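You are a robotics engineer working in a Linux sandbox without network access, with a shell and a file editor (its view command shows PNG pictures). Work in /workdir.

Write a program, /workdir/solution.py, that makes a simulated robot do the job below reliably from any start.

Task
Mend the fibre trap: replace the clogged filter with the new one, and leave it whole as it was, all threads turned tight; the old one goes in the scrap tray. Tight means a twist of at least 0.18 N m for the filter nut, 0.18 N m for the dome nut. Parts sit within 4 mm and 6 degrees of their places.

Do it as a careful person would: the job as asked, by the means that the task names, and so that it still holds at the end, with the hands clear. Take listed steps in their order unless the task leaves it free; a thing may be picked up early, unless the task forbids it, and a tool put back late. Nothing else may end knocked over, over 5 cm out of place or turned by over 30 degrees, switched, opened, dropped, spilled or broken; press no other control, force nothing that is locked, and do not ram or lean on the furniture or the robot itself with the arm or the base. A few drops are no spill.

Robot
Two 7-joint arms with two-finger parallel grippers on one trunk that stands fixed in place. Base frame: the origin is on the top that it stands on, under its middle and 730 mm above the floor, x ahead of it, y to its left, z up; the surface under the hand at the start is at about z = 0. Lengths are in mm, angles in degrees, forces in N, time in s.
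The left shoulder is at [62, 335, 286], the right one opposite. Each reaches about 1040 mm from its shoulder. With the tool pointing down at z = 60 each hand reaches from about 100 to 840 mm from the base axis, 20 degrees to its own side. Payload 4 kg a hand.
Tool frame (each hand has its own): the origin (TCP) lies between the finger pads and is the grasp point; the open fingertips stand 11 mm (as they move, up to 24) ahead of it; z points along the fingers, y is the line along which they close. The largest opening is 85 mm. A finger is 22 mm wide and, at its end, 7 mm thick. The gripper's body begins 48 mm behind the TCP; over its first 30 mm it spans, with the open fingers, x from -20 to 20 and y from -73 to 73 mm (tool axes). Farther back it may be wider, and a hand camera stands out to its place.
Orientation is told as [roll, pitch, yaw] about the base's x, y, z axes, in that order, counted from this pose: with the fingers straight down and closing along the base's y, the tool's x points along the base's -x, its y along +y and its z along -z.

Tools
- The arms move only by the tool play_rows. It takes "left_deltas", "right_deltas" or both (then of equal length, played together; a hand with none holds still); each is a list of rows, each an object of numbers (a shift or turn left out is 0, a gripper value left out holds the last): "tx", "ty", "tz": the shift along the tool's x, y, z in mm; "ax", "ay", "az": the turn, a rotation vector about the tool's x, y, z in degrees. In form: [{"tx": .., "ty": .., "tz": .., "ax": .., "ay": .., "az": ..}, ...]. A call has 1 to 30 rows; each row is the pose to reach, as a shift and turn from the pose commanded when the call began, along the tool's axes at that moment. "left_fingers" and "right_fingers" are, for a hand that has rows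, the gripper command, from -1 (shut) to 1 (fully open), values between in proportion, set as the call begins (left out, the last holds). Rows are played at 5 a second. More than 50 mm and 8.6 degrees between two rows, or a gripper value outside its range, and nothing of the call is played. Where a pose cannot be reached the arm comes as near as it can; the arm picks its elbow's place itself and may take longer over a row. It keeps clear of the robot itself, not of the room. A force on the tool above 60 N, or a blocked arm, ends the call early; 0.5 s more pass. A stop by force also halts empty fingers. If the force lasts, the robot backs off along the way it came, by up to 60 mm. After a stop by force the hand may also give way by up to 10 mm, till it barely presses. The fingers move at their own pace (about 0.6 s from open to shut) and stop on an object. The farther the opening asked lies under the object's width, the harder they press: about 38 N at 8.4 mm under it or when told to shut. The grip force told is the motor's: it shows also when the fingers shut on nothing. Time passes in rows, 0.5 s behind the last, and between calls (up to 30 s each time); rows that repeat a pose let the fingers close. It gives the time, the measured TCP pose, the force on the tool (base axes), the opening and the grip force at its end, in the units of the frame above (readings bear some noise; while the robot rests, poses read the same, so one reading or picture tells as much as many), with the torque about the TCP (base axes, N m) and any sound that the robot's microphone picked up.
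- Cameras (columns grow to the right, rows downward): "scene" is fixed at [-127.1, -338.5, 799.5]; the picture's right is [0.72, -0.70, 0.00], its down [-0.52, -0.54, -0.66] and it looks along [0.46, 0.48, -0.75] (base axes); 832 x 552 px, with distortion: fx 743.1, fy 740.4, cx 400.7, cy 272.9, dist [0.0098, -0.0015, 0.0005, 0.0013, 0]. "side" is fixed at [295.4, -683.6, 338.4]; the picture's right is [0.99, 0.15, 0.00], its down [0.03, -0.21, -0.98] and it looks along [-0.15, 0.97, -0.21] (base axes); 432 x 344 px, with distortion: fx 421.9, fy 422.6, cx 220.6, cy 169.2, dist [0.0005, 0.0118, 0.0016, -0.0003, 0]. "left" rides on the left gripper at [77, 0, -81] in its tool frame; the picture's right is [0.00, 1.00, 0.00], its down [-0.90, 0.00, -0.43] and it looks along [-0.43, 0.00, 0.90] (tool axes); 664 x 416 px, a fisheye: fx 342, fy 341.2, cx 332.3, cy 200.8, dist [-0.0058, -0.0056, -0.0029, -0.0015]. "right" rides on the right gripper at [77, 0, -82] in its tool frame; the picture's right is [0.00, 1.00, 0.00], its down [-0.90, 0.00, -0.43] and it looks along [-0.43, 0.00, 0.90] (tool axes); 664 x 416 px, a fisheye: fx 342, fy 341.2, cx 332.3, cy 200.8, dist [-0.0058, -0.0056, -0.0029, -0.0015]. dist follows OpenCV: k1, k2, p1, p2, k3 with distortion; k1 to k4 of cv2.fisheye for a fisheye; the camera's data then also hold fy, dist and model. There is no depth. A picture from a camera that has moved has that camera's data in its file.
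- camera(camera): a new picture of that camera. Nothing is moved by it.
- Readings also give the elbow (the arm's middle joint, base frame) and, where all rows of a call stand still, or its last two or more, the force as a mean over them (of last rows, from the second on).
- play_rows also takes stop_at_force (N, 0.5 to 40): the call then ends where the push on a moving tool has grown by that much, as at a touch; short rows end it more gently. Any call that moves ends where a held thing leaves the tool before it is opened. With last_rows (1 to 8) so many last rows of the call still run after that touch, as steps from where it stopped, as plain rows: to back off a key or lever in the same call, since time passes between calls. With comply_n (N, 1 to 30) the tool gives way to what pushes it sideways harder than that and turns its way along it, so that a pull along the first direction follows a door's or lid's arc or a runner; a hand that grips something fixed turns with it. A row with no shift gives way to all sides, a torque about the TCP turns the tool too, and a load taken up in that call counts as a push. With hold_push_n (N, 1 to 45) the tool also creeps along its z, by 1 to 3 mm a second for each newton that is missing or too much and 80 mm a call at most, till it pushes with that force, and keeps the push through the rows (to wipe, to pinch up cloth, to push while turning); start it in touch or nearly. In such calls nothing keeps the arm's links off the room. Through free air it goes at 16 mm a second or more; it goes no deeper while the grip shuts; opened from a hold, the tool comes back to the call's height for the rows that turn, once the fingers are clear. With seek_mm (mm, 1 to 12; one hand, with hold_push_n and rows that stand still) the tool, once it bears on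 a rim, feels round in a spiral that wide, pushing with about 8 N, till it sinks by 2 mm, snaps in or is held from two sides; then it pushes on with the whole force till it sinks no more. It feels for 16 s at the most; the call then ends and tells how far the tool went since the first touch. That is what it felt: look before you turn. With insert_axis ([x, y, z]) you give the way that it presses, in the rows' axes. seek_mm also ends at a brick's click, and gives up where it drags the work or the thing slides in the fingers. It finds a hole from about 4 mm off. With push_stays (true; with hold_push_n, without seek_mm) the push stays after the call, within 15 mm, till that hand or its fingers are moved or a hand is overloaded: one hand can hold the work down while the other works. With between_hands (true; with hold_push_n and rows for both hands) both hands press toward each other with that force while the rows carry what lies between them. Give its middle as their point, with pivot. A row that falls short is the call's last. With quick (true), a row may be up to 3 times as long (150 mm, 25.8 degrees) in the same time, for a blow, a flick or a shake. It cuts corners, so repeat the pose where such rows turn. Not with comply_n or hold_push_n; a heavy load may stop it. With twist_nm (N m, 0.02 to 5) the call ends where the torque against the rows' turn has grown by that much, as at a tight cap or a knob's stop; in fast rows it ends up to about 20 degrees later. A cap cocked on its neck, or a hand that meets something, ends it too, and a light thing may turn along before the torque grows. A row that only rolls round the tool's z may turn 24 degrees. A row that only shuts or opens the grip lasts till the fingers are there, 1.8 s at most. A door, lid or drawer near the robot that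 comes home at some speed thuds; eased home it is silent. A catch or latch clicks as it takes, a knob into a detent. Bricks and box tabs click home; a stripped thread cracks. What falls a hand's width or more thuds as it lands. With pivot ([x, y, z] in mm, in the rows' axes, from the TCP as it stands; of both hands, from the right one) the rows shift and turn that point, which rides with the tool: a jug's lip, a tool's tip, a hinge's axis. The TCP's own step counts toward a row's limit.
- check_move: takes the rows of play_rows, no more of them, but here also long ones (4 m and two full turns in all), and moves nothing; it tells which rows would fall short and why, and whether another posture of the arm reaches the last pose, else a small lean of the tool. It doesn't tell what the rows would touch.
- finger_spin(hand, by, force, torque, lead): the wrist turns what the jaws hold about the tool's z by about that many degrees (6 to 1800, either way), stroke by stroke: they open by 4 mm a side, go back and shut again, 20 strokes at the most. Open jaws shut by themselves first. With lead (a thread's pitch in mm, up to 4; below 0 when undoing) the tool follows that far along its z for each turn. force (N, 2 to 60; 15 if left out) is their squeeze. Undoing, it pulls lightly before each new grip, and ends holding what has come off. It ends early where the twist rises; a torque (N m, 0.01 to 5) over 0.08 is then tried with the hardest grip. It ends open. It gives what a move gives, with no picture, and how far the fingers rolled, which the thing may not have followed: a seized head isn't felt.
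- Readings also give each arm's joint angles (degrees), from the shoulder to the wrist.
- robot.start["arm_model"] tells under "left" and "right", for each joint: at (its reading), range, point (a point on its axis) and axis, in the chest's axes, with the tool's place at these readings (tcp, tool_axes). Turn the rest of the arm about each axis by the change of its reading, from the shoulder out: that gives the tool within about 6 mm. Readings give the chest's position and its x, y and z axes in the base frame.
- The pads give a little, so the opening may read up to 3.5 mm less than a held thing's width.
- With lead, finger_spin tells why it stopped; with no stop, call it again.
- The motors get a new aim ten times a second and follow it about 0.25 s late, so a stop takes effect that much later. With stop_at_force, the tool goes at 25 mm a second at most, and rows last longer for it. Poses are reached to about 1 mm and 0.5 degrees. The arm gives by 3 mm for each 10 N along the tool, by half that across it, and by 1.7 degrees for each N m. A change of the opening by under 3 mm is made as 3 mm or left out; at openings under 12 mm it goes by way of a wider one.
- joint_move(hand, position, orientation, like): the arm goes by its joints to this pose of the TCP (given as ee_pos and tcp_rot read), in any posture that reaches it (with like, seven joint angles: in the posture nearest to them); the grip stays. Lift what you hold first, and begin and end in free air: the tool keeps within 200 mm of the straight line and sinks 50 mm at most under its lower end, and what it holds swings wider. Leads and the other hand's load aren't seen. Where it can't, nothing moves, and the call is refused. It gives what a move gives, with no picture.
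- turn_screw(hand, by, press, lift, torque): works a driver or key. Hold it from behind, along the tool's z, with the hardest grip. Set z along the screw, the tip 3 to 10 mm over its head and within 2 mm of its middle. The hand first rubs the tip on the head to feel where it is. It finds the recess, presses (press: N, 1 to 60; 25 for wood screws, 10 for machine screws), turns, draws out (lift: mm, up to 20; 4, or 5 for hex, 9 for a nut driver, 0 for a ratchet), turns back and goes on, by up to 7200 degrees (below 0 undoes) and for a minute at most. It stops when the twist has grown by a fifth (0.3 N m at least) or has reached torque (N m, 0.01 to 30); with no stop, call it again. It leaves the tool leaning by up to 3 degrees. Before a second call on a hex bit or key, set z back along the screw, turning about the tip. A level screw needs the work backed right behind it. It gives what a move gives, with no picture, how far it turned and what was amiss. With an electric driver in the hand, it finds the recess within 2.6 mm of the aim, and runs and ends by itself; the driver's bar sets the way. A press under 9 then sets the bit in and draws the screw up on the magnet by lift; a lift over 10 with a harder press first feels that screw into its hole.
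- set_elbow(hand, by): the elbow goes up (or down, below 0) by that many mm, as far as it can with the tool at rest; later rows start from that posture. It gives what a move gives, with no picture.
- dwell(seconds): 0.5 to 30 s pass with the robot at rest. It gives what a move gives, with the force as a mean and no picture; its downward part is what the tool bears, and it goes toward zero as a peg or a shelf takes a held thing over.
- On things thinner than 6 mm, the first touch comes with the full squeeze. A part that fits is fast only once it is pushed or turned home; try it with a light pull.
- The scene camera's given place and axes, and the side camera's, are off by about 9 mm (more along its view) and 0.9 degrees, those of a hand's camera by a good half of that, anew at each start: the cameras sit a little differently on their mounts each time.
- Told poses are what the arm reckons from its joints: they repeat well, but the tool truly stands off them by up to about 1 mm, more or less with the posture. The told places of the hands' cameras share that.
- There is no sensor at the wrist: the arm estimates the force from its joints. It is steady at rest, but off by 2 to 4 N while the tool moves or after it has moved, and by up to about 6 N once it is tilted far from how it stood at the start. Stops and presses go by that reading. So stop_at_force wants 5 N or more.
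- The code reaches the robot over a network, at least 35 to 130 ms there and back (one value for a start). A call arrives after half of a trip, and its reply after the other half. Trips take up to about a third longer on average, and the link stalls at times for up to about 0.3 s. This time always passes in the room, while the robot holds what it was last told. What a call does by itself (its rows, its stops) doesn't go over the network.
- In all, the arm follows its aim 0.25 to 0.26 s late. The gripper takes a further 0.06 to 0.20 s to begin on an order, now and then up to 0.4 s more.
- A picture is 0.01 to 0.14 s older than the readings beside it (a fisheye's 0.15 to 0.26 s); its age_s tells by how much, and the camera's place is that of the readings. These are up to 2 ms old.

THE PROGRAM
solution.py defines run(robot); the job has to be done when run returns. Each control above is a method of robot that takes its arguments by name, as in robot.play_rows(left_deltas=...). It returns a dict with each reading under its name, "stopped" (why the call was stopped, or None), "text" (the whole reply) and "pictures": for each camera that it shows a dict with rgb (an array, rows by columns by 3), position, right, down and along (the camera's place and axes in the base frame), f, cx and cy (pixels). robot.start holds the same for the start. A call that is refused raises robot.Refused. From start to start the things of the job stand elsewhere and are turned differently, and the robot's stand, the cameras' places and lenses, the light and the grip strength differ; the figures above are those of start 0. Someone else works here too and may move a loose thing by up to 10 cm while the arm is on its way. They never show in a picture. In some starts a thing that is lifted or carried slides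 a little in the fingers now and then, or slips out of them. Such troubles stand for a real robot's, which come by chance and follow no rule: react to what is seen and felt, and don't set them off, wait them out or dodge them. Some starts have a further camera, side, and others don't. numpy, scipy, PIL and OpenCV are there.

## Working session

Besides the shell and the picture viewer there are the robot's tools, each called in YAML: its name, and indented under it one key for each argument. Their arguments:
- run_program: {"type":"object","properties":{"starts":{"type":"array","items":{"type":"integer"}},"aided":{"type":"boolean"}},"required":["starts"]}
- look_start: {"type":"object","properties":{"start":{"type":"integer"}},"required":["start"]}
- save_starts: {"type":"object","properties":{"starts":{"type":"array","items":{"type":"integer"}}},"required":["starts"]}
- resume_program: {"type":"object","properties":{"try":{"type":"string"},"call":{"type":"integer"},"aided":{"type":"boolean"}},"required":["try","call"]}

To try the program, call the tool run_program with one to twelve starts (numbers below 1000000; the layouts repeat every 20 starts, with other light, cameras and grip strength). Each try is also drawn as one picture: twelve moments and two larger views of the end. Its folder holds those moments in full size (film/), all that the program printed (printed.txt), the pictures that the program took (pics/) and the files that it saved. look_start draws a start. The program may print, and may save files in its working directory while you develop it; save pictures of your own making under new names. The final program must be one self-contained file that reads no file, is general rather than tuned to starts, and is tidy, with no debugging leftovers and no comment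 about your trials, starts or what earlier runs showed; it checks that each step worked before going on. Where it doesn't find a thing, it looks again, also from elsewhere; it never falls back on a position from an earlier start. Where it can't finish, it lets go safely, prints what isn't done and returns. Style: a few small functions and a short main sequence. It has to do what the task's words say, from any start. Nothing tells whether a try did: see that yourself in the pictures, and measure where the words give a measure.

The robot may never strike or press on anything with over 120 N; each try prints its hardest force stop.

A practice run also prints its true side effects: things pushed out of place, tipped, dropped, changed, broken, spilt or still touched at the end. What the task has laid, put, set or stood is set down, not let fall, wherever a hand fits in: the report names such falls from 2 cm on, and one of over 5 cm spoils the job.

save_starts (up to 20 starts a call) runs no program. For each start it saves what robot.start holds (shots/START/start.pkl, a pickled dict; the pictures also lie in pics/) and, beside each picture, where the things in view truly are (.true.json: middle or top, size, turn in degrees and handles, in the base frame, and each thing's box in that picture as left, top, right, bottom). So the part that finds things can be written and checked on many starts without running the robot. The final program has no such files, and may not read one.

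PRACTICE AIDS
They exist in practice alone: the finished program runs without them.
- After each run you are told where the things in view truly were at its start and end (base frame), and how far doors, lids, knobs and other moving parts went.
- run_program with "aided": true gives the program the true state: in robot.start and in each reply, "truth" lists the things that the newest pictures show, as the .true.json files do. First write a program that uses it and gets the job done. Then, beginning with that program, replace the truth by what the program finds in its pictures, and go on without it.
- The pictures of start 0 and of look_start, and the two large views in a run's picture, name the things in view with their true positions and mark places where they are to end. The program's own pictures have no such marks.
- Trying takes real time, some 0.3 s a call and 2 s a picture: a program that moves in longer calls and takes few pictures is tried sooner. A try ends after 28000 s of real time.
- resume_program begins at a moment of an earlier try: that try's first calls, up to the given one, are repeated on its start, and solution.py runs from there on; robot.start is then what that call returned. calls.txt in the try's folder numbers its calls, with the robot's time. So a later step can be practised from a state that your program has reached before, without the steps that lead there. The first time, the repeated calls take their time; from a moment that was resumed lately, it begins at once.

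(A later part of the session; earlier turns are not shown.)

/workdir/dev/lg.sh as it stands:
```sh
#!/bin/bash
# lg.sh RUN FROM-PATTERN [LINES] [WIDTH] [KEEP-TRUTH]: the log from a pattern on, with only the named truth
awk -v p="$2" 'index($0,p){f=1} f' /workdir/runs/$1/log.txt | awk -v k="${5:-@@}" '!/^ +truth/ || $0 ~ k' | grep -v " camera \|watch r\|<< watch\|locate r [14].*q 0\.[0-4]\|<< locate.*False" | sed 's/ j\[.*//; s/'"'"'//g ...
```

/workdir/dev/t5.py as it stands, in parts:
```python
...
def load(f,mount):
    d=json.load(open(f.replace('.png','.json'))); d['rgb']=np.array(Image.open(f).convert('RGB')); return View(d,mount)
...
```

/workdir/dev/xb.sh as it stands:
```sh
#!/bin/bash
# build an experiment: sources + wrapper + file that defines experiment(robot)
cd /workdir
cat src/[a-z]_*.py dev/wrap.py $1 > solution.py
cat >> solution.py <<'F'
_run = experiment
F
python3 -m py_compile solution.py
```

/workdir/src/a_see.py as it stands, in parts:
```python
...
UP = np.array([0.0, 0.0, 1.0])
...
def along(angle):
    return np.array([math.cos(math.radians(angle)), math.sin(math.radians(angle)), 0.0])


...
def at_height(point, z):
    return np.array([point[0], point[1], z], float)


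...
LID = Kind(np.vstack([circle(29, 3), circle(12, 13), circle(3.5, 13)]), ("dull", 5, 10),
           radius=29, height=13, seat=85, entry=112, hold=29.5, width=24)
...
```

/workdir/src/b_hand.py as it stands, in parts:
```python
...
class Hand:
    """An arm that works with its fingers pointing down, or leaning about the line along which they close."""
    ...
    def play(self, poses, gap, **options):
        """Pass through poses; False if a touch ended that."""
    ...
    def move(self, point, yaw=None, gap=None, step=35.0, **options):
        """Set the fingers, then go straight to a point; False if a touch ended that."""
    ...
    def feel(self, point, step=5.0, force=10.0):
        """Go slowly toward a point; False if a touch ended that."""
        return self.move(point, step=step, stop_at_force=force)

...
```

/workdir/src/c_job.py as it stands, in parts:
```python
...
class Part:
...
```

```bash
cd /workdir && for f in dev/z1.py dev/z2.py dev/z3.py dev/z4.py; do echo "## $f"; cat $f | head -60; done; ls runs/038_start68 runs/038_start68/pics | head -40
```

```text
## dev/z1.py
def sl(robot, tag, h):
    robot.camera(camera='right')
    T = {t['name']: t for t in robot.truth}
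    print(tag, h.pos, *[(n[:1] + n.split()[1][0], *map(int, T[n]['centre']), T[n]['foot_top_z'], int(T[n]['yaw']), T[n]['tilt']) for n in ('filter lid', 'foam sleeve', 'clogged filter') if n in T])
def experiment(robot):
    robot.start = robot.dwell(seconds=0.5)
    h = Hand(robot, 'right'); p = h.pos.copy()
    h.move(p + 30*UP, step=3); sl(robot, 'up', h)
    for d in (2, 4, 6, 9, 12, 16):
        print(h.feel(p + [d, 0, 30], 1, 12), end=' '); sl(robot, 'side', h); robot.camera(camera='side') if 'side' in robot.start.get('pictures', {}) else 0
    h.move(p + 30*UP, step=2); sl(robot, 'back', h)
    h.move(p + 34*UP, step=2); sl(robot, 'up', h)
## dev/z2.py
def sl(robot, tag, h):
    robot.camera(camera=h.side)
    T = {t['name']: t for t in robot.truth}
    print(tag, h.pos, *[(n[:1] + n.split()[1][0], *map(int, T[n]['centre']), *map(int, T[n]['foot_top_z']), int(T[n]['yaw']), T[n]['tilt']) for n in ('filter lid', 'foam sleeve') if n in T])
def experiment(robot):
    robot.start = robot.dwell(seconds=0.5)
    h = Hand(robot, 'right'); p = h.pos.copy(); A0 = h.aim_axes
    def tilt(ax, deg, dz, piv=85.0):
        R = Rotation.from_rotvec(deg * along(ax), degrees=True).as_matrix()
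        c = at_height(p, piv)
        return (c + dz * UP + R @ (p - c), R @ A0)
    h.move(p + 6*UP, step=3); sl(robot, 'up', h)
    for ax, deg in ((0, 3), (0, 5), (0, 0), (180, 3), (180, 5), (0, 0), (90, 5), (0, 0), (270, 5), (0, 0)):
        h.play([tilt(ax, deg, 6)] * 2, None); sl(robot, 'tilt %d %d' % (ax, deg), h)
## dev/z3.py
def sl(robot, tag, h):
    robot.camera(camera=h.side)
    T = {t['name']: t for t in robot.truth}
    print(tag, h.pos, *[(n[:1] + n.split()[1][0], *map(int, T[n]['centre']), *map(int, T[n]['foot_top_z']), int(T[n]['yaw']), T[n]['tilt']) for n in ('filter lid', 'foam sleeve') if n in T])
def experiment(robot):
    robot.start = robot.dwell(seconds=0.5)
    h = Hand(robot, 'right'); p = h.pos.copy(); A0 = h.aim_axes
    def tilt(ax, deg, dz, piv=91.0):
        R = Rotation.from_rotvec(deg * along(ax), degrees=True).as_matrix()
        c = at_height(p, piv)
        return (c + dz * UP + R @ (p - c), R @ A0)
    h.move(p + 6*UP, step=3); sl(robot, 'up', h)
    for ax, deg in ((90, 3), (270, 3), (90, 4), (270, 4), (90, 5), (270, 5), (90, 6), (270, 6), (0, 0)):
        h.play([tilt(ax, 0, 6), tilt(ax, deg / 2, 6), tilt(ax, deg, 6)], None); sl(robot, 'tilt %d %d' % (ax, deg), h)
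## dev/z4.py
def experiment(robot):
    L, R = Hand(robot, 'left'), Hand(robot, 'right')
    L.rest(); R.rest()
    c = np.array([287., -70, 0]); P = np.array([74., -227, 0])
    L.swing(at_height(c, 340), L.middle(c)); L.move(at_height(c, 215))
    def chk(h, poses):
        rows = []
        for point, axes in poses:
            turn = Rotation.from_matrix(h.aim_axes.T @ axes).as_rotvec(degrees=True)
            rows.append(dict(zip(("tx", "ty", "tz", "ax", "ay", "az"), map(float, [*(point - h.aim) @ h.aim_axes, *turn]))))
        return robot.r.check_move(left_deltas=rows)['text']
    import re
    for yaw in (135, 180, 210, 235, 260):
        L.move(at_height(c, 215), yaw)
        for lean in (0, -10, -20, -30):
            A = tool_axes(0, lean, yaw)
            t = chk(L, [(at_height(c, 215), A)] + [(at_height(P, z), A) for z in (215, 160, 110, 66)])
            log(yaw, lean, ' '.join(l for l in t.split('\n') if not l.startswith(('left_', 'right_', 'chest', 't:')))[:700])
runs/038_start68:
calls.txt
film
film.png
log.txt
pics
printed.txt
solution.py
state_0.z
state_195.z
state_326.z
state_369.z
state_473.z
state_594.z
state_60.z
state_634.z
state_636.z
survey.pkl

runs/038_start68/pics:
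000_left.json
000_left.png
000_right.json
000_right.png
000_scene.json
000_scene.png
000_side.json
000_side.png
010_left.json
010_left.png
013_left.json
013_left.png
017_left.json
017_left.png
020_left.json
020_left.png
024_left.json
024_left.png
027_left.json
027_left.png
```

```bash
cd /workdir && for r in 034 035 036; do echo "## $r"; cat runs/${r}_start26/printed.txt | cut -c1-170 | tail -14; done; grep -n -m1 -B3 ">> free_lid" runs/038_start64/log.txt | cut -c1-120;  grep -B6 -m1 ">> free_lid" runs/038_start64/log.txt | grep "^#" | cut -c1-150; grep -B6 -m1 ">> free_lid" runs/038_start65/log.txt | grep "^#" | cut -c1-150; grep -n "^50[0-5]\b" runs/038_start68/calls.txt | cut -c1-200; head -3 runs/038_start68/calls.txt | cut -c1-200
```

```text
## 034
up [237.7 -70.6 144.5] ('fl', 238, -70, 122, [115.0, 128.0], -90, 0) ('fs', 237, -70, 81, [46.0, 115.0], -90, 0) ('cf', 237, -70, 48, [14.0, 82.0], -90, 0)
True side [239.6 -70.1 144.2] ('fl', 240, -70, 121, [115.0, 128.0], -90, 0) ('fs', 240, -70, 80, [46.0, 115.0], -90, 0) ('cf', 238, -70, 48, [14.0, 82.0], -90, 0)
True side [241.3 -69.8 144.4] ('fl', 241, -69, 121, [115.0, 128.0], -90, 0) ('fs', 240, -70, 80, [45.0, 115.0], -90, 1) ('cf', 238, -70, 48, [14.0, 83.0], -90, 1)
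True side [243.5 -70.1 144.9] ('fl', 243, -70, 122, [115.0, 129.0], -90, 0) ('fs', 242, -70, 80, [44.0, 116.0], -90, 2) ('cf', 239, -70, 49, [14.0, 83.0], -90, 2)
True side [246.6 -70.1 144.5] ('fl', 247, -70, 122, [115.0, 128.0], -90, 0) ('fs', 244, -70, 79, [42.0, 116.0], -90, 4) ('cf', 240, -70, 49, [14.0, 85.0], -90, 4)
True side [249.1 -69.8 144.8] ('fl', 249, -69, 122, [115.0, 129.0], -90, 0) ('fs', 245, -70, 79, [41.0, 116.0], -90, 6)
True side [252.5 -70.  145. ] ('fl', 252, -70, 122, [115.0, 129.0], -90, 0) ('fs', 247, -70, 78, [40.0, 116.0], -90, 8)
back [238.  -70.4 143.8] ('fl', 238, -70, 121, [114.0, 128.0], -90, 0) ('fs', 236, -70, 78, [42.0, 114.0], -90, 3)
up [238.1 -70.  148.2] ('fl', 238, -70, 125, [119.0, 132.0], -90, 0) ('fs', 236, -70, 83, [47.0, 119.0], -90, 3) ('cf', 236, -70, 48, [14.0, 82.0], -89, 0)
calls 19 t 1116.2 cpu 1
## 035
up [237.6 -70.3 120.2] ('fl', 238, -70, 97, 91, 104, -90, 0) ('fs', 237, -70, 56, 22, 91, -90, 0)
tilt 0 3 [237.9 -71.8 120.7] ('fl', 238, -70, 98, 90, 106, -90, 2) ('fs', 237, -69, 57, 21, 92, -90, 2)
tilt 0 5 [237.5 -72.6 120.3] ('fl', 238, -70, 98, 90, 106, -90, 3) ('fs', 237, -69, 57, 21, 92, -90, 2)
tilt 0 0 [237.6 -70.5 120.8] ('fl', 238, -70, 98, 90, 105, -90, 2) ('fs', 237, -70, 51, 16, 85, -90, 0)
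tilt 180 3 [237.6 -69.  120.6] ('fl', 238, -70, 98, 89, 107, -90, 5) ('fs', 237, -70, 51, 16, 85, -90, 0)
tilt 180 5 [237.5 -68.2 120.6] ('fl', 237, -70, 98, 89, 107, -90, 5) ('fs', 237, -70, 51, 16, 85, -90, 0)
tilt 0 0 [237.5 -70.4 120.7] ('fl', 238, -70, 98, 91, 105, -90, 0) ('fs', 237, -70, 51, 16, 85, -90, 0)
tilt 90 5 [239.4 -70.2 120.2] ('fl', 237, -70, 98, 89, 107, -90, 5) ('fs', 237, -70, 51, 16, 85, -90, 0)
tilt 0 0 [237.9 -70.4 120.4] ('fl', 238, -70, 98, 91, 104, -90, 0) ('fs', 237, -70, 51, 16, 85, -90, 0)
tilt 270 5 [235.  -70.5 120.6] ('fl', 237, -70, 98, 89, 107, -90, 5) ('fs', 237, -70, 51, 16, 85, -90, 0)
tilt 0 0 [237.9 -70.3 120.6] ('fl', 238, -70, 98, 91, 104, -90, 0) ('fs', 237, -70, 51, 16, 85, -90, 0)
calls 23 t 1114.5 cpu 1
## 036
up [237.6 -70.3 120.5] ('fl', 238, -70, 98, 91, 104, -90, 0) ('fs', 237, -70, 57, 22, 91, -90, 0)
tilt 90 3 [239.  -70.4 120.3] ('fl', 238, -70, 98, 90, 105, -90, 2) ('fs', 236, -70, 57, 21, 92, -90, 2)
tilt 270 3 [235.5 -70.4 120.3] ('fl', 237, -70, 98, 90, 106, -90, 3) ('fs', 238, -70, 57, 21, 93, -90, 3)
tilt 90 4 [239.1 -70.4 120.8] ('fl', 238, -70, 98, 90, 106, -90, 2) ('fs', 236, -70, 57, 22, 93, -90, 2)
tilt 270 4 [235.2 -70.2 120.4] ('fl', 237, -70, 98, 90, 106, -90, 3) ('fs', 238, -70, 57, 21, 92, -90, 3)
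tilt 90 5 [239.4 -70.3 120.2] ('fl', 238, -70, 98, 90, 106, -90, 2) ('fs', 236, -70, 57, 21, 93, -90, 2)
tilt 270 5 [235.  -70.  119.9] ('fl', 237, -70, 97, 89, 105, -90, 3) ('fs', 238, -70, 56, 20, 92, -90, 3)
tilt 90 6 [239.6 -70.2 120.8] ('fl', 238, -70, 98, 90, 106, -89, 2) ('fs', 236, -70, 57, 22, 93, -89, 2)
tilt 270 6 [234.5 -70.3 119.9] ('fl', 237, -70, 97, 90, 105, -89, 3) ('fs', 238, -70, 57, 21, 92, -89, 3)
tilt 0 0 [237.6 -70.4 120.5] ('fl', 238, -70, 98, 90, 106, -89, 2) ('fs', 236, -70, 57, 22, 93, -89, 2)
calls 21 t 1115.2 cpu 0
622-#487 t1086.4 R 2x[0.0, 0.0, 0.0, 0.0] {'gap': 0.0} -> [237.4, -19.8, 113.9] [0.0, 0.0, -90.0] F[-3.2, -0.1, -2.4] Tz
623-      truth foam sleeve [237.0, -20.0, 50.0] yaw -90.0 tilt 0 [16.0, 85.0]
624-      truth filter lid [238.0, -20.0, 91.0] yaw -90.0 tilt 0 [85.0, 98.0]
625:>> free_lid
#484 t1083.8 R 1x[0.5, -0.1, 0.0, -0.1]  -> [238.1, -19.1, 114.3] [0.1, 0.0, -90.0] F[-1.2, -0.8, -2.7] Tz -0.01 gap 38.4/0.0 j[-19, 118, 16]
#485 t1084.5 R 1x[-0.4, -0.1, 0.0, -0.1]  -> [237.6, -19.6, 113.8] [0.1, -0.1, -89.5] F[-0.2, -0.1, -2.1] Tz 0.05 gap 38.4/0.0 j[-19, 118, 16]
#486 t1085.3 R 1x[-0.0, 0.2, 0.0, 0.2]  -> [238.2, -19.8, 114.1] [0.1, 0.0, -90.0] F[-0.8, 0.1, -1.6] Tz 0.04 gap 38.4/0.0 j[-19, 118, 16]
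#487 t1086.4 R 2x[0.0, 0.0, 0.0, 0.0] {'gap': 0.0} -> [237.4, -19.8, 113.9] [0.0, 0.0, -90.0] F[-3.2, -0.1, -2.4] Tz 0.0 gap 24.0/35.0 j[-19, 118, 16]
#495 t1109.4 R 1x[-0.4, 0.0, 0.0, 0.2]  -> [237.1, 30.4, 115.2] [-0.1, 0.0, -89.7] F[1.3, -0.8, -0.9] Tz 0.23 gap 37.6/0.0 j[-19, 110, 13]
#496 t1110.1 R 1x[0.2, -0.1, 0.0, 0.2]  -> [237.1, 31.3, 115.5] [-0.1, 0.0, -90.2] F[0.9, -0.8, -1.1] Tz 0.23 gap 37.6/0.1 j[-19, 110, 13]
#497 t1110.9 R 1x[-0.3, -0.1, 0.0, -0.1]  -> [237.2, 30.8, 115.5] [-0.1, 0.0, -90.2] F[1.0, -0.8, -1.3] Tz 0.23 gap 37.6/0.1 j[-19, 110, 13]
#498 t1112.1 R 2x[0.0, 0.0, 0.0, 0.0] {'gap': 0.0} -> [237.2, 30.8, 115.4] [-0.1, 0.0, -90.2] F[1.0, -0.7, -1.2] Tz 0.22 gap 24.0/36.1 j[-19, 110, 13]
500:500 1102.0 s play_rows
501:501 1102.7 s play_rows
502:502 1103.5 s play_rows
503:503 1104.6 s play_rows
504:504 1106.8 s play_rows
505:505 1107.8 s dwell
1 7.5 s joint_move
2 15.3 s joint_move
3 18.7 s joint_move
```

```bash
cd /workdir && python3 -c "
from PIL import Image
im=Image.open('start0/pics/000_scene.png'); print(im.size)
import glob
print(glob.glob('shots/0/pics/*'))
im=Image.open('shots/0/pics/000_scene.png').crop((380,40,780,400)).resize((1400,1260),Image.LANCZOS); im.save('dev/m.png')"
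```

```text
(832, 552)
['shots/0/pics/000_scene.png', 'shots/0/pics/000_left.json', 'shots/0/pics/000_left.png', 'shots/0/pics/000_side.true.json', 'shots/0/pics/000_scene.json', 'shots/0/pics/000_scene.true.json', 'shots/0/pics/000_right.true.json', 'shots/0/pics/000_right.png', 'shots/0/pics/000_left.true.json', 'shots/0/pics/000_side.json', 'shots/0/pics/000_right.json', 'shots/0/pics/000_side.png']
```

View /workdir/dev/m.png

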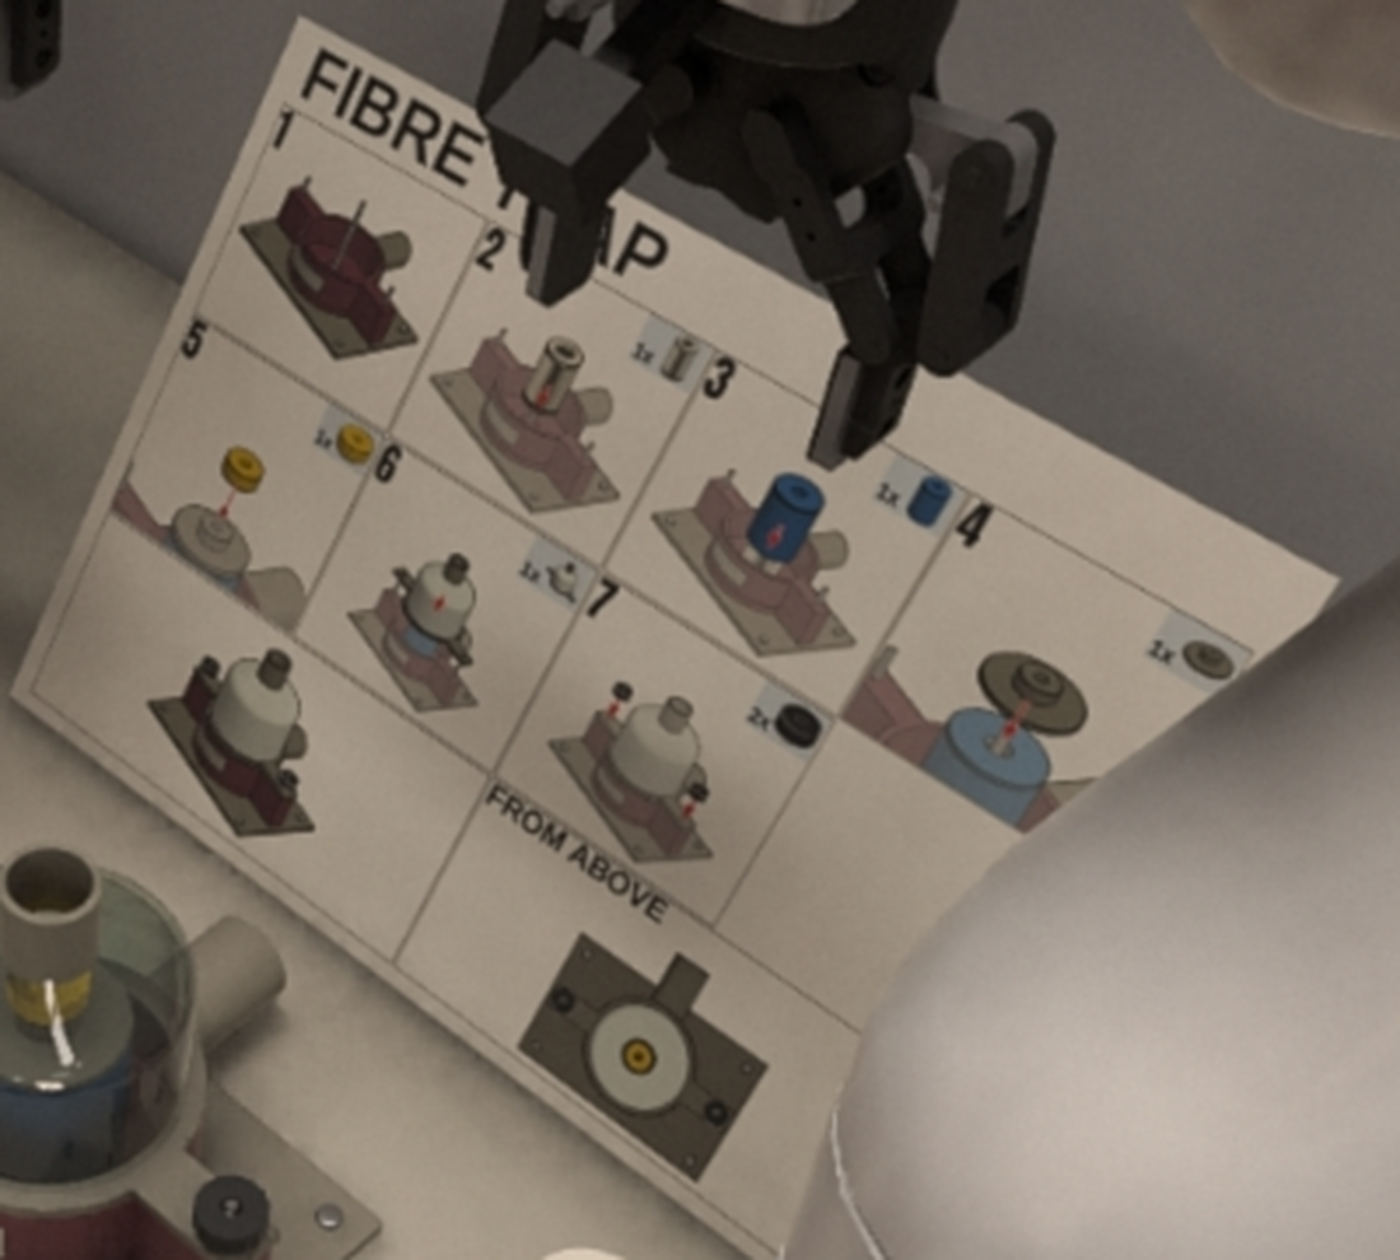

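```bash
cd /workdir && python3 -c "
import json
for t in json.load(open('shots/0/pics/000_scene.true.json')): print(t)
" | cut -c1-420; python3 -c "import mujoco" 
```

```text
time_s
things
```

```bash
cd /workdir && cat > dev/w0.py <<'F'
def sl(robot, tag, h):
    robot.camera(camera=h.side)
    T = {t['name']: t for t in robot.truth}
    print(tag, *[(n.split()[1][0], *map(int, T[n]['centre'][:2]), int(T[n]['foot_top_z'][0]), int(T[n]['yaw']), T[n]['tilt']) for n in ('filter lid', 'foam sleeve', 'clogged filter') if n in T])
    return T['foam sleeve']['foot_top_z'][0] if 'foam sleeve' in T else None
def setup(robot):
    robot.start = robot.dwell(seconds=0.5)
    h = Hand(robot, 'right'); h.load = Part('lid', LID); h.hang = np.array([0, 0, h.pos[2] - 85.0])
    return h, h.pos.copy(), h.yaw
F
cat dev/w0.py > dev/w1.py; cat >> dev/w1.py <<'F'
def experiment(robot):
    h, p, y = setup(robot)
    sl(robot, 'start', h)
    h.move(p, y + 20); sl(robot, 'twist free', h)
    h.move(p + 6*UP, step=3); z = sl(robot, 'up', h)
    if z < 19: return
    h.feel(p - 4*UP, 1.5, 7); sl(robot, 'pressed', h)
    h.move(h.aim - UP, y - 20); sl(robot, 'twist pressed', h)
    h.move(p + 6*UP, step=3); z = sl(robot, 'up', h)
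F
dev/xb.sh dev/w1.py
```

```text
(no output)
```

resume_program:
  try: "038_start68"
  call: 503
  aided: true

```text
start 68: the program ran to its end; ended at 1113 s after 12 calls; force stops 0; side effects: ft disc is still touched; picture: runs/039_start68/film.png
truly, at the start (base frame, mm): new filter middle [74.0, -227.0, 34.0], turned -127.0 degrees; foam sleeve middle [287.0, -70.0, 51.0], turned -90.0 degrees; filter lid middle [287.0, -70.0, 92.0], turned -90.0 degrees; trap dome middle [287.0, -70.0, 106.0], turned -90.0 degrees; filter nut middle [287.0, -70.0, 105.0], turned -90.0 degrees; dome nut middle [287.0, 18.0, 63.0], turned -90.0 degrees; dome nut middle [287.0, -158.0, 63.0], turned -90.0 degrees; scrap tray top [296.0, 233.0, 4.0], turned -86.0 degrees; fibre trap leaflet middle [551.0, -107.0, 133.0], turned -92.0 degrees; scrap tray middle [296.0, 233.0, 15.0], turned -86.0 degrees; clamp bar middle [297.0, -427.0, 21.0], turned 0.0 degrees
truly, at the end (base frame, mm): new filter middle [74.0, -227.0, 34.0], turned -127.0 degrees; foam sleeve middle [286.0, -70.0, 57.0], turned -110.0 degrees; filter lid middle [287.0, -70.0, 98.0], turned -110.0 degrees; trap dome middle [149.0, 130.0, 56.0], turned -90.0 degrees; filter nut middle [239.0, -252.0, 7.0], turned -37.0 degrees; dome nut middle [350.0, 110.0, 7.0], turned -6.0 degrees; dome nut middle [130.0, -139.0, 7.0], turned -88.0 degrees; scrap tray top [296.0, 233.0, 4.0], turned -86.0 degrees; fibre trap leaflet middle [551.0, -107.0, 133.0], turned -92.0 degrees; scrap tray middle [296.0, 233.0, 15.0], turned -86.0 degrees; clamp bar middle [297.0, -427.0, 21.0], turned 0.0 degrees; clamp bar middle [297.0, -475.0, 21.0], turned 0.0 degrees; strip holder middle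 [297.0, -493.0, 9.0], turned -90.0 degrees
start ('l', 288, -70, 85, -90, 0) ('s', 287, -70, 16, -90, 0)
twist free ('l', 288, -70, 85, -70, 1) ('s', 287, -70, 16, -70, 1)
up ('l', 287, -70, 91, -70, 1) ('s', 287, -70, 22, -70, 1)
pressed ('l', 288, -70, 85, -70, 0) ('s', 287, -70, 16, -70, 0)
twist pressed ('l', 287, -70, 85, -110, 0) ('s', 287, -69, 16, -110, 0)
up ('l', 287, -70, 91, -110, 0) ('s', 286, -70, 22, -110, 0)
calls 12 t 1112.7 cpu 1
```

```bash
cd /workdir; cat dev/w0.py > dev/w2.py; cat >> dev/w2.py <<'F'
def experiment(robot):
    h, p, y = setup(robot)
    h.move(p + 24*UP, step=3); sl(robot, 'up', h)
    for dz in (26, 27, 28, 29, 30):
        h.move(p + dz*UP, step=2)
        r = h.feel(p + dz*UP + 9*along(y+90), 1.5, 8)
        z = sl(robot, 'side %d %s %s' % (dz, r, h.pos - p), h)
        if z < 19: return
        h.move(p + dz*UP, step=3)
F
dev/xb.sh dev/w2.py
```

```text
(no output)
```

resume_program:
  try: "038_start68"
  call: 503
  aided: true

```text
start 68: the program ran to its end; ended at 1127 s after 23 calls; force stops 0; side effects: ft disc is still touched; picture: runs/040_start68/film.png
truly, at the start (base frame, mm): new filter middle [74.0, -227.0, 34.0], turned -127.0 degrees; foam sleeve middle [287.0, -70.0, 51.0], turned -90.0 degrees; filter lid middle [287.0, -70.0, 92.0], turned -90.0 degrees; trap dome middle [287.0, -70.0, 106.0], turned -90.0 degrees; filter nut middle [287.0, -70.0, 105.0], turned -90.0 degrees; dome nut middle [287.0, 18.0, 63.0], turned -90.0 degrees; dome nut middle [287.0, -158.0, 63.0], turned -90.0 degrees; scrap tray top [296.0, 233.0, 4.0], turned -86.0 degrees; fibre trap leaflet middle [551.0, -107.0, 133.0], turned -92.0 degrees; scrap tray middle [296.0, 233.0, 15.0],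 turned -86.0 degrees; clamp bar middle [297.0, -427.0, 21.0], turned 0.0 degrees
truly, at the end (base frame, mm): new filter middle [74.0, -227.0, 34.0], turned -127.0 degrees; foam sleeve middle [286.0, -70.0, 80.0], turned -90.0 degrees; filter lid middle [289.0, -70.0, 122.0], turned -90.0 degrees; trap dome middle [149.0, 130.0, 56.0], turned -90.0 degrees; filter nut middle [239.0, -252.0, 7.0], turned -37.0 degrees; dome nut middle [350.0, 110.0, 7.0], turned -6.0 degrees; dome nut middle [130.0, -139.0, 7.0], turned -88.0 degrees; clogged filter middle [285.0, -70.0, 49.0], turned -92.0 degrees; scrap tray top [296.0, 233.0, 4.0], turned -86.0 degrees; fibre trap leaflet middle [551.0, -107.0, 133.0], turned -92.0 degrees; scrap tray middle [296.0, 233.0, 15.0], turned -86.0 degrees; clamp bar middle [297.0, -427.0, 21.0], turned 0.0 degrees; clamp bar middle [297.0, -475.0, 21.0], turned 0.0 degrees; strip holder middle [297.0, -493.0, 9.0], turned -90.0 degrees
up ('l', 287, -70, 109, -90, 0) ('s', 287, -70, 40, -90, 0)
side 26 False [ 5.1 -0.1 25.8] ('l', 292, -70, 110, -90, 1) ('s', 291, -70, 41, -90, 2)
side 27 False [ 4.8  0.3 26.9] ('l', 292, -70, 111, -90, 1) ('s', 291, -70, 42, -90, 1) ('f', 289, -70, 14, -91, 2)
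side 28 True [ 6.6 -0.1 28.4] ('l', 294, -70, 113, -90, 2) ('s', 292, -70, 43, -90, 2) ('f', 289, -70, 14, -91, 2)
side 29 True [ 8.8 -0.3 29.8] ('l', 296, -70, 114, -90, 1) ('s', 293, -70, 42, -90, 5) ('f', 290, -70, 14, -91, 4)
side 30 True [ 8.6  0.4 30.3] ('l', 296, -70, 115, -90, 1) ('s', 293, -69, 42, -90, 6) ('f', 289, -69, 14, -92, 3)
calls 23 t 1126.7 cpu 0
```

```bash
cd /workdir; cat dev/w0.py > dev/w3.py; cat >> dev/w3.py <<'F'
def experiment(robot):
    h, p, y = setup(robot); A0 = h.aim_axes
    def tilt(ax, deg, dz):
        R = Rotation.from_rotvec(deg * along(ax), degrees=True).as_matrix()
        c = at_height(p, 85.0)
        return (c + dz * UP + R @ (p - c), R @ A0)
    h.move(p + 32*UP, step=3); sl(robot, 'up', h)
    for ax in (y, y + 180, y + 90, y - 90):
        for deg in (8, 16, 24):
            h.play([tilt(ax, deg - 4, 32), tilt(ax, deg, 32)], None)
            z = sl(robot, 'tilt %d %d' % (ax, deg), h)
            if z is not None and z < 19: return
        h.play([tilt(ax, d, 32) for d in (16, 8, 0)], None)
        z = sl(robot, 'back', h)
        if z is not None and z < 19: return
F
dev/xb.sh dev/w3.py
```

```text
(no output)
```

resume_program:
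  try: "038_start68"
  call: 503
  aided: true

```text
start 68: the program ran to its end; ended at 1114 s after 13 calls; force stops 0; side effects: ft disc is still touched; picture: runs/041_start68/film.png
truly, at the start (base frame, mm): new filter middle [74.0, -227.0, 34.0], turned -127.0 degrees; foam sleeve middle [287.0, -70.0, 51.0], turned -90.0 degrees; filter lid middle [287.0, -70.0, 92.0], turned -90.0 degrees; trap dome middle [287.0, -70.0, 106.0], turned -90.0 degrees; filter nut middle [287.0, -70.0, 105.0], turned -90.0 degrees; dome nut middle [287.0, 18.0, 63.0], turned -90.0 degrees; dome nut middle [287.0, -158.0, 63.0], turned -90.0 degrees; scrap tray top [296.0, 233.0, 4.0], turned -86.0 degrees; fibre trap leaflet middle [551.0, -107.0, 133.0], turned -92.0 degrees; scrap tray middle [296.0, 233.0, 15.0], turned -86.0 degrees; clamp bar middle [297.0, -427.0, 21.0], turned 0.0 degrees
truly, at the end (base frame, mm): new filter middle [74.0, -227.0, 34.0], turned -127.0 degrees; foam sleeve middle [287.0, -69.0, 51.0], turned -92.0 degrees; filter lid middle [288.0, -70.0, 120.0], turned -90.0 degrees; trap dome middle [149.0, 130.0, 56.0], turned -90.0 degrees; filter nut middle [239.0, -252.0, 7.0], turned -37.0 degrees; dome nut middle [350.0, 110.0, 7.0], turned -6.0 degrees; dome nut middle [130.0, -139.0, 7.0], turned -88.0 degrees; scrap tray top [296.0, 233.0, 4.0], turned -86.0 degrees; fibre trap leaflet middle [551.0, -107.0, 133.0], turned -92.0 degrees; scrap tray middle [296.0, 233.0, 15.0], turned -86.0 degrees; clamp bar middle [297.0, -427.0, 21.0], turned 0.0 degrees; clamp bar middle [297.0, -475.0, 21.0], turned 0.0 degrees; strip holder middle [297.0, -493.0, 9.0], turned -90.0 degrees
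up ('l', 287, -69, 118, -90, 0) ('s', 287, -69, 49, -90, 0) ('f', 287, -70, 14, -90, 0)
tilt -89 8 ('l', 284, -70, 114, -90, 5) ('s', 287, -70, 45, -90, 5) ('f', 288, -70, 14, -90, 1)
tilt -89 16 ('l', 282, -70, 112, -90, 6) ('s', 286, -70, 44, -90, 6) ('f', 288, -70, 14, -90, 0)
tilt -89 24 ('l', 285, -70, 107, -90, 15) ('s', 289, -70, 38, -90, 2) ('f', 288, -70, 14, -90, 0)
back ('l', 287, -70, 113, -90, 2) ('s', 285, -70, 43, -90, 3)
tilt 90 8 ('l', 288, -70, 109, -90, 10) ('s', 287, -69, 16, -92, 0)
calls 13 t 1114.2 cpu 0
```

```bash
cd /workdir && ls runs/041_start68/pics runs/041_start68/film | head -50; cat dev/mont.py | head -20
```

```text
runs/041_start68/film:
00_1103s.png
01_1103s.png
02_1103s.png
03_1103s.png
04_1103s.png
05_1103s.png
06_1114s.png
07_1114s.png
08_1114s.png
09_1114s.png
10_1114s.png
11_1114s.png

runs/041_start68/pics:
561_right.json
561_right.png
563_right.json
563_right.png
565_right.json
565_right.png
567_right.json
567_right.png
569_right.json
569_right.png
571_right.json
571_right.png
import sys
from PIL import Image, ImageDraw
def mont(files,out,cols=2,scale=1.0,rot=0,crop=None):
    ims=[]
    for f in files:
        im=Image.open(f).convert('RGB')
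        if crop: im=im.crop(crop)
        if rot: im=im.rotate(rot,expand=True)
        im=im.resize((int(im.width*scale),int(im.height*scale)),Image.LANCZOS)
        ImageDraw.Draw(im).text((4,4),'/'.join(f.split('/')[-3:]).replace('/pics',''),fill=(255,255,0))
        ims.append(im)
    W=max(i.width for i in ims);H=max(i.height for i in ims)
    o=Image.new('RGB',(W*cols,H*((len(ims)+cols-1)//cols)))
    for i,im in enumerate(ims): o.paste(im,((i%cols)*W,(i//cols)*H))
    o.save(out)
if __name__=='__main__':
    import argparse
    a=argparse.ArgumentParser(); a.add_argument('files',nargs='+'); a.add_argument('-o',default='dev/m.png'); a.add_argument('-c',type=int,default=2); a.add_argument('-s',type=float,default=1); a.add_argument('-r',type=int,default=0); a.add_argument('-k',type=int,nargs=4)
    x=a.parse_args(); mont(x.files,x.o,x.c,x.s,x.r,x.k)
```

```bash
cd /workdir && python3 dev/mont.py runs/041_start68/pics/5{61,63,65,67,69,71}_right.png -c 3 -s 1.8 -k 190 130 470 416 -o dev/m.png
```

```text
(no output)
```

View /workdir/dev/m.png

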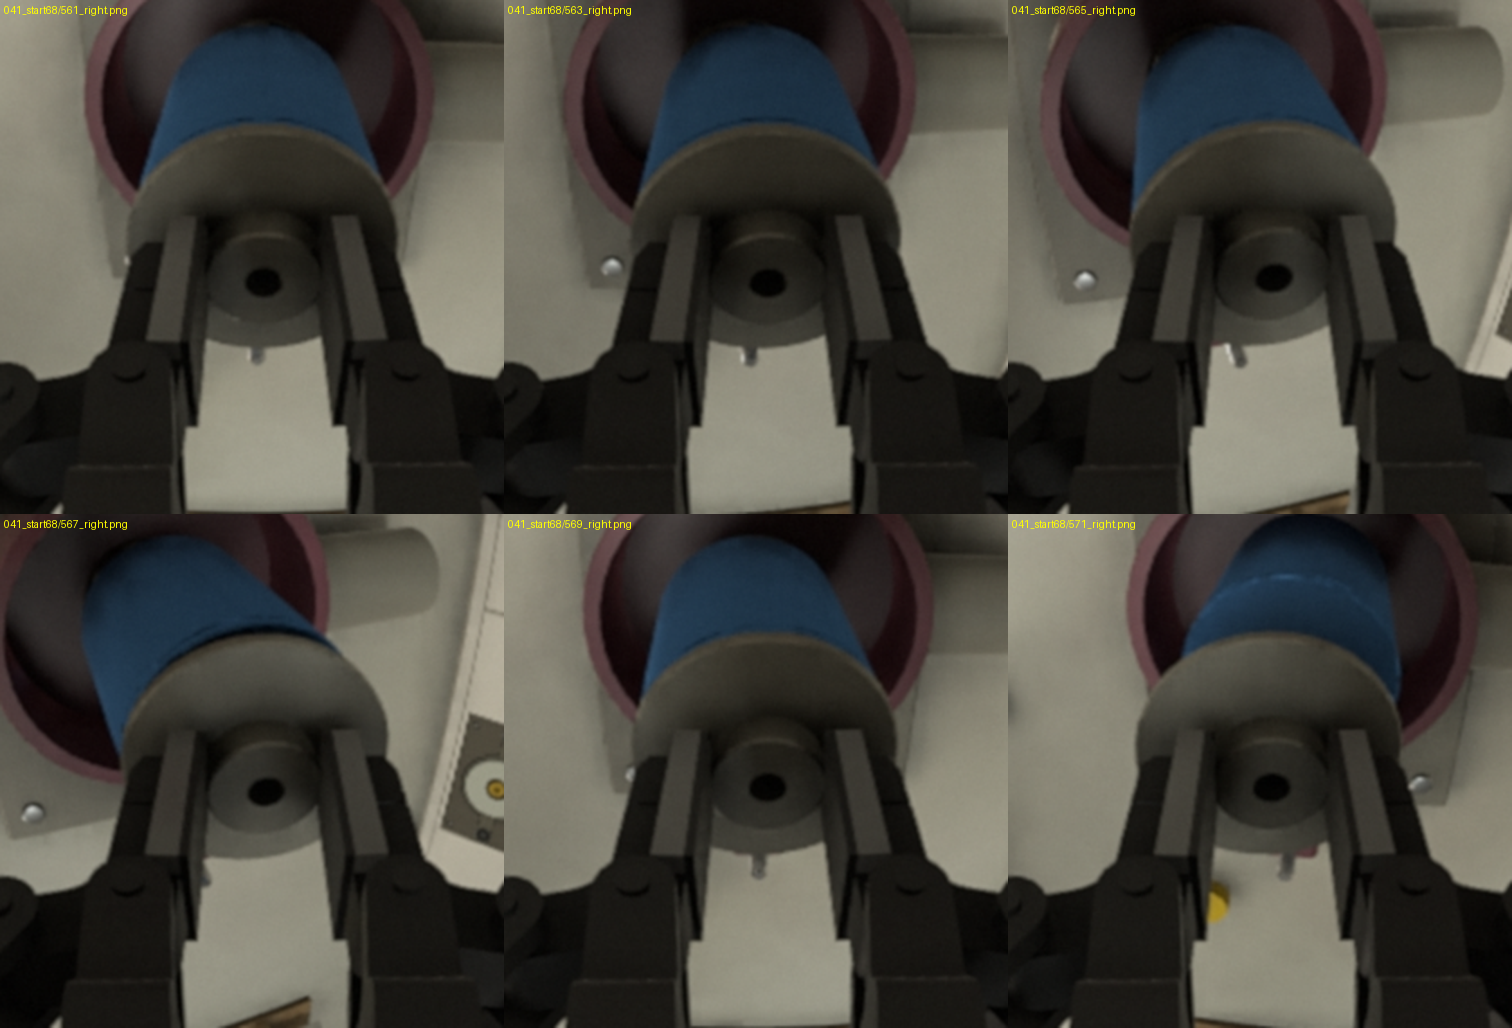

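```bash
cd /workdir && for r in 64 68; do echo "## $r"; dev/lg.sh 038_start$r "!! free_lid" 400 150 "foam|filter lid" | grep -v "^see\|^load\|^<<" | grep "truth foam\|>>\|!!\|stopped" | head -34; done
```

```text
## 64
## 68
```

```bash
cd /workdir && for r in 64 68; do echo "## $r"; dev/lg.sh 038_start$r ">> recover" 400 150 "foam|filter lid" | grep -v "^see\|^load\|^<<" | grep "truth foam\|>>\|!!\|stopped" | head -30; done; dev/lg.sh 038_start64 ">> free_lid" 30 150 "foam|filter lid"
```

```text
## 64
>> recover . @491
truth foam sleeve [238,-20,90] yaw -90.0 tilt 0 [56,125]
>> set_down . right @492
truth foam sleeve [238,-19,90] yaw -90.0 tilt 0 [56,125]
truth foam sleeve [238,-20,152] yaw -90.0 tilt 0 [118,187]
truth foam sleeve [238,-19,152] yaw 150.0 tilt 0 [117,186]
truth foam sleeve [69,170,152] yaw 151.0 tilt 0 [117,186]
truth foam sleeve [71,171,152] yaw 151.0 tilt 0 [117,186]
truth foam sleeve [71,171,151] yaw 150.0 tilt 0 [117,186]
truth foam sleeve [70,170,151] yaw 150.0 tilt 0 [116,186]
truth foam sleeve [70,171,53] yaw 150.0 tilt 1 [18,88]
| stopped in row 7 (right hand): force; 
truth foam sleeve [70,171,34] yaw 150.0 tilt 0 [0,69]
| stopped in row 4 (right hand): force; 
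truth foam sleeve [70,170,34] yaw 150.0 tilt 0 [0,69]
!! set_down something is in the way @508
!! recover something is in the way @508
>> recover . @508
truth foam sleeve [70,170,91] yaw 150.0 tilt 0 [56,125]
>> set_down . right @509
truth foam sleeve [70,170,90] yaw 150.0 tilt 0 [56,125]
truth foam sleeve [70,170,282] yaw 150.0 tilt 1 [247,317]
truth foam sleeve [238,-20,282] yaw 150.0 tilt 0 [247,316]
truth foam sleeve [238,-19,281] yaw -90.0 tilt 0 [246,315]
truth foam sleeve [237,-20,151] yaw -90.0 tilt 0 [116,185]
truth foam sleeve [310,130,151] yaw -90.0 tilt 0 [117,186]
truth foam sleeve [310,129,152] yaw -90.0 tilt 0 [117,186]
truth foam sleeve [309,129,151] yaw -90.0 tilt 0 [117,186]
truth foam sleeve [310,129,151] yaw -90.0 tilt 0 [117,186]
truth foam sleeve [309,130,151] yaw -90.0 tilt 0 [117,186]
## 68
>> recover . @547
truth foam sleeve [287,-71,90] yaw -95.0 tilt 2 [55,126]
>> set_down . right @548
truth foam sleeve [286,-71,150] yaw -95.0 tilt 2 [115,186]
truth foam sleeve [286,-71,150] yaw -95.0 tilt 1 [115,186]
truth foam sleeve [360,-302,149] yaw -96.0 tilt 2 [114,185]
truth foam sleeve [359,-301,150] yaw -96.0 tilt 1 [115,185]
truth foam sleeve [360,-301,150] yaw -96.0 tilt 2 [114,186]
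truth foam sleeve [359,-301,150] yaw -96.0 tilt 2 [115,185]
truth foam sleeve [359,-301,149] yaw -95.0 tilt 2 [114,185]
truth foam sleeve [344,-345,44] yaw -106.0 tilt 30 [-3,92]
truth foam sleeve [349,-337,42] yaw -108.0 tilt 18 [-2,85]
truth foam sleeve [357,-326,35] yaw -109.0 tilt 0 [0,69]
| stopped in row 6 (right hand): force; 
truth foam sleeve [356,-326,34] yaw -109.0 tilt 0 [0,69]
| stopped in row 7 (right hand): force; 
truth foam sleeve [356,-326,32] yaw -109.0 tilt 0 [-2,67]
truth foam sleeve [357,-326,32] yaw -109.0 tilt 0 [-2,67]
!! set_down something is in the way @570
!! recover something is in the way @570
>> recover . @570
truth foam sleeve [356,-326,35] yaw -108.0 tilt 0 [0,69]
>> set_down . right @571
>> remove . lid @594
>> remove . sleeve @594
>> straddle left sleeve @602
!! straddle the sleeve is not where it should be @606
!! remove the sleeve is not where it should be @606
>> recover . @606
>> remove . sleeve @608
>> free_lid
#488 t1088.5 R 8x[0,0,-22,0] {saf: 15} -> [237.7,-19.7,136.1] [0.1,0,-90] F[-0.9,-0.9,-2.3] gap 24.0/34.7
truth foam sleeve [237,-20,73] yaw -90.0 tilt 0 [38,107]
truth filter lid [238,-20,114] yaw -90.0 tilt 0 [107,120]
truth foam sleeve [238,-20,73] yaw -90.0 tilt 0 [38,107]
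see BRIM check r 3 [237.51 -16.31  16.  ] yaw -90.0 q 0.17 d [0.05 3.87 0.  ] err [ -0.49   3.69 -22.  ] tyaw -90.0 tilt 0
CHECK 490 right z 38.0 q 0.17 off 3.9 [237.46 -20.18  16.  ] -90.0
#491 t1091.7 R 6x[0,0,16.1,0] {saf: 15} -> [237.7,-19.7,126] [0.1,-0.1,-90] F[-2,-1.8,-0.2] gap 24.0/34.8
| stopped in row 6 (right hand): force; 
truth foam sleeve [237,-20,63] yaw -90.0 tilt 0 [28,97]
truth filter lid [238,-20,104] yaw -90.0 tilt 0 [97,110]
!! remove the lid sticks @491
>> recover . @491
#492 t1093.6 R 7x[-0,0,-27.9,0] {saf: 15} -> [238.4,-19,153.8] [0.1,0,-90] F[0,0,-1.5] gap 24.0/34.0
truth foam sleeve [238,-20,90] yaw -90.0 tilt 0 [56,125]
truth filter lid [239,-19,131] yaw -90.0 tilt 0 [125,138]
>> set_down . right @492
truth foam sleeve [238,-19,90] yaw -90.0 tilt 0 [56,125]
#494 t1094.8 R 2x[0,0,-61.2,0]  -> [238.2,-19.9,215.7] [0,0.1,-90] F[-0.1,0.4,-1.4] gap 24.0/34.3
truth foam sleeve [238,-20,152] yaw -90.0 tilt 0 [118,187]
truth filter lid [238,-20,193] yaw -90.0 tilt 0 [187,200]
#495 t1098.3 R 15x[0,0,0,120]  -> [237.8,-19.9,215.2] [-0.2,0,150.2] F[0.7,-2,-2.9] gap 24.0/34.3
truth foam sleeve [238,-19,152] yaw 150.0 tilt 0 [117,186]
truth filter lid [238,-20,193] yaw 150.0 tilt 0 [186,199]
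#496 t1100.6 R 8x[-240.6,-80.4,0.7,0]  -> [69.1,169.7,215] [-0.2,-0.1,150.4] F[0,-0.2,-1.7] gap 24.0/35.3
truth foam sleeve [69,170,152] yaw 151.0 tilt 0 [117,186]
truth filter lid [69,170,193] yaw 151.0 tilt 0 [186,199]
#497 t1101.3 R 1x[0.6,-0.7,0,0]  -> [70.3,170,215.1] [-0.2,0,150.4] F[-0.4,-0.2,-1.6] gap 24.0/34.6
truth foam sleeve [71,171,152] yaw 151.0 tilt 0 [117,186]
truth filter lid [70,170,193] yaw 151.0 tilt 0 [186,199]
```

```bash
cd /workdir && dev/lg.sh 038_start64 ">> recover" 900 150 "foam|filter lid" | grep -v "^see\|^load\|^<<" | grep "truth foam\|>>\|!!\|stopped" | awk '/truth foam/{k=$3 $6 $7; split($3,a,","); k=int(substr(a[1],2)/8) "," int(a[2]/8) "," int(a[3]/8) $7; if(k==p)next; p=k} {print}' | tail -n +16 | head -60
```

```text
| stopped in row 7 (right hand): force; 
| stopped in row 4 (right hand): force; 
!! set_down something is in the way @552
!! recover something is in the way @552
>> recover . @552
>> set_down . right @553
| stopped in row 20 (right hand): force; 
| stopped in row 5 (right hand): force; 
!! set_down something is in the way @575
!! recover something is in the way @575
>> recover . @575
>> set_down . right @576
| stopped in row 7 (right hand): force; 
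| stopped in row 5 (right hand): force; 
!! set_down something is in the way @593
!! recover something is in the way @593
>> recover . @593
>> set_down . right @594
| stopped in row 7 (right hand): force; 
| stopped in row 3 (right hand): force; 
!! set_down something is in the way @611
!! recover something is in the way @611
>> recover . @611
>> set_down . right @612
| stopped in row 6 (right hand): force; 
| stopped in row 4 (right hand): force; 
!! set_down something is in the way @631
!! recover something is in the way @631
>> recover . @631
>> set_down . right @632
| stopped in row 10 (right hand): force; 
| stopped in row 9 (right hand): force; 
!! set_down something is in the way @655
!! recover something is in the way @655
>> recover . @655
>> set_down . right @657
>> recover . @677
```

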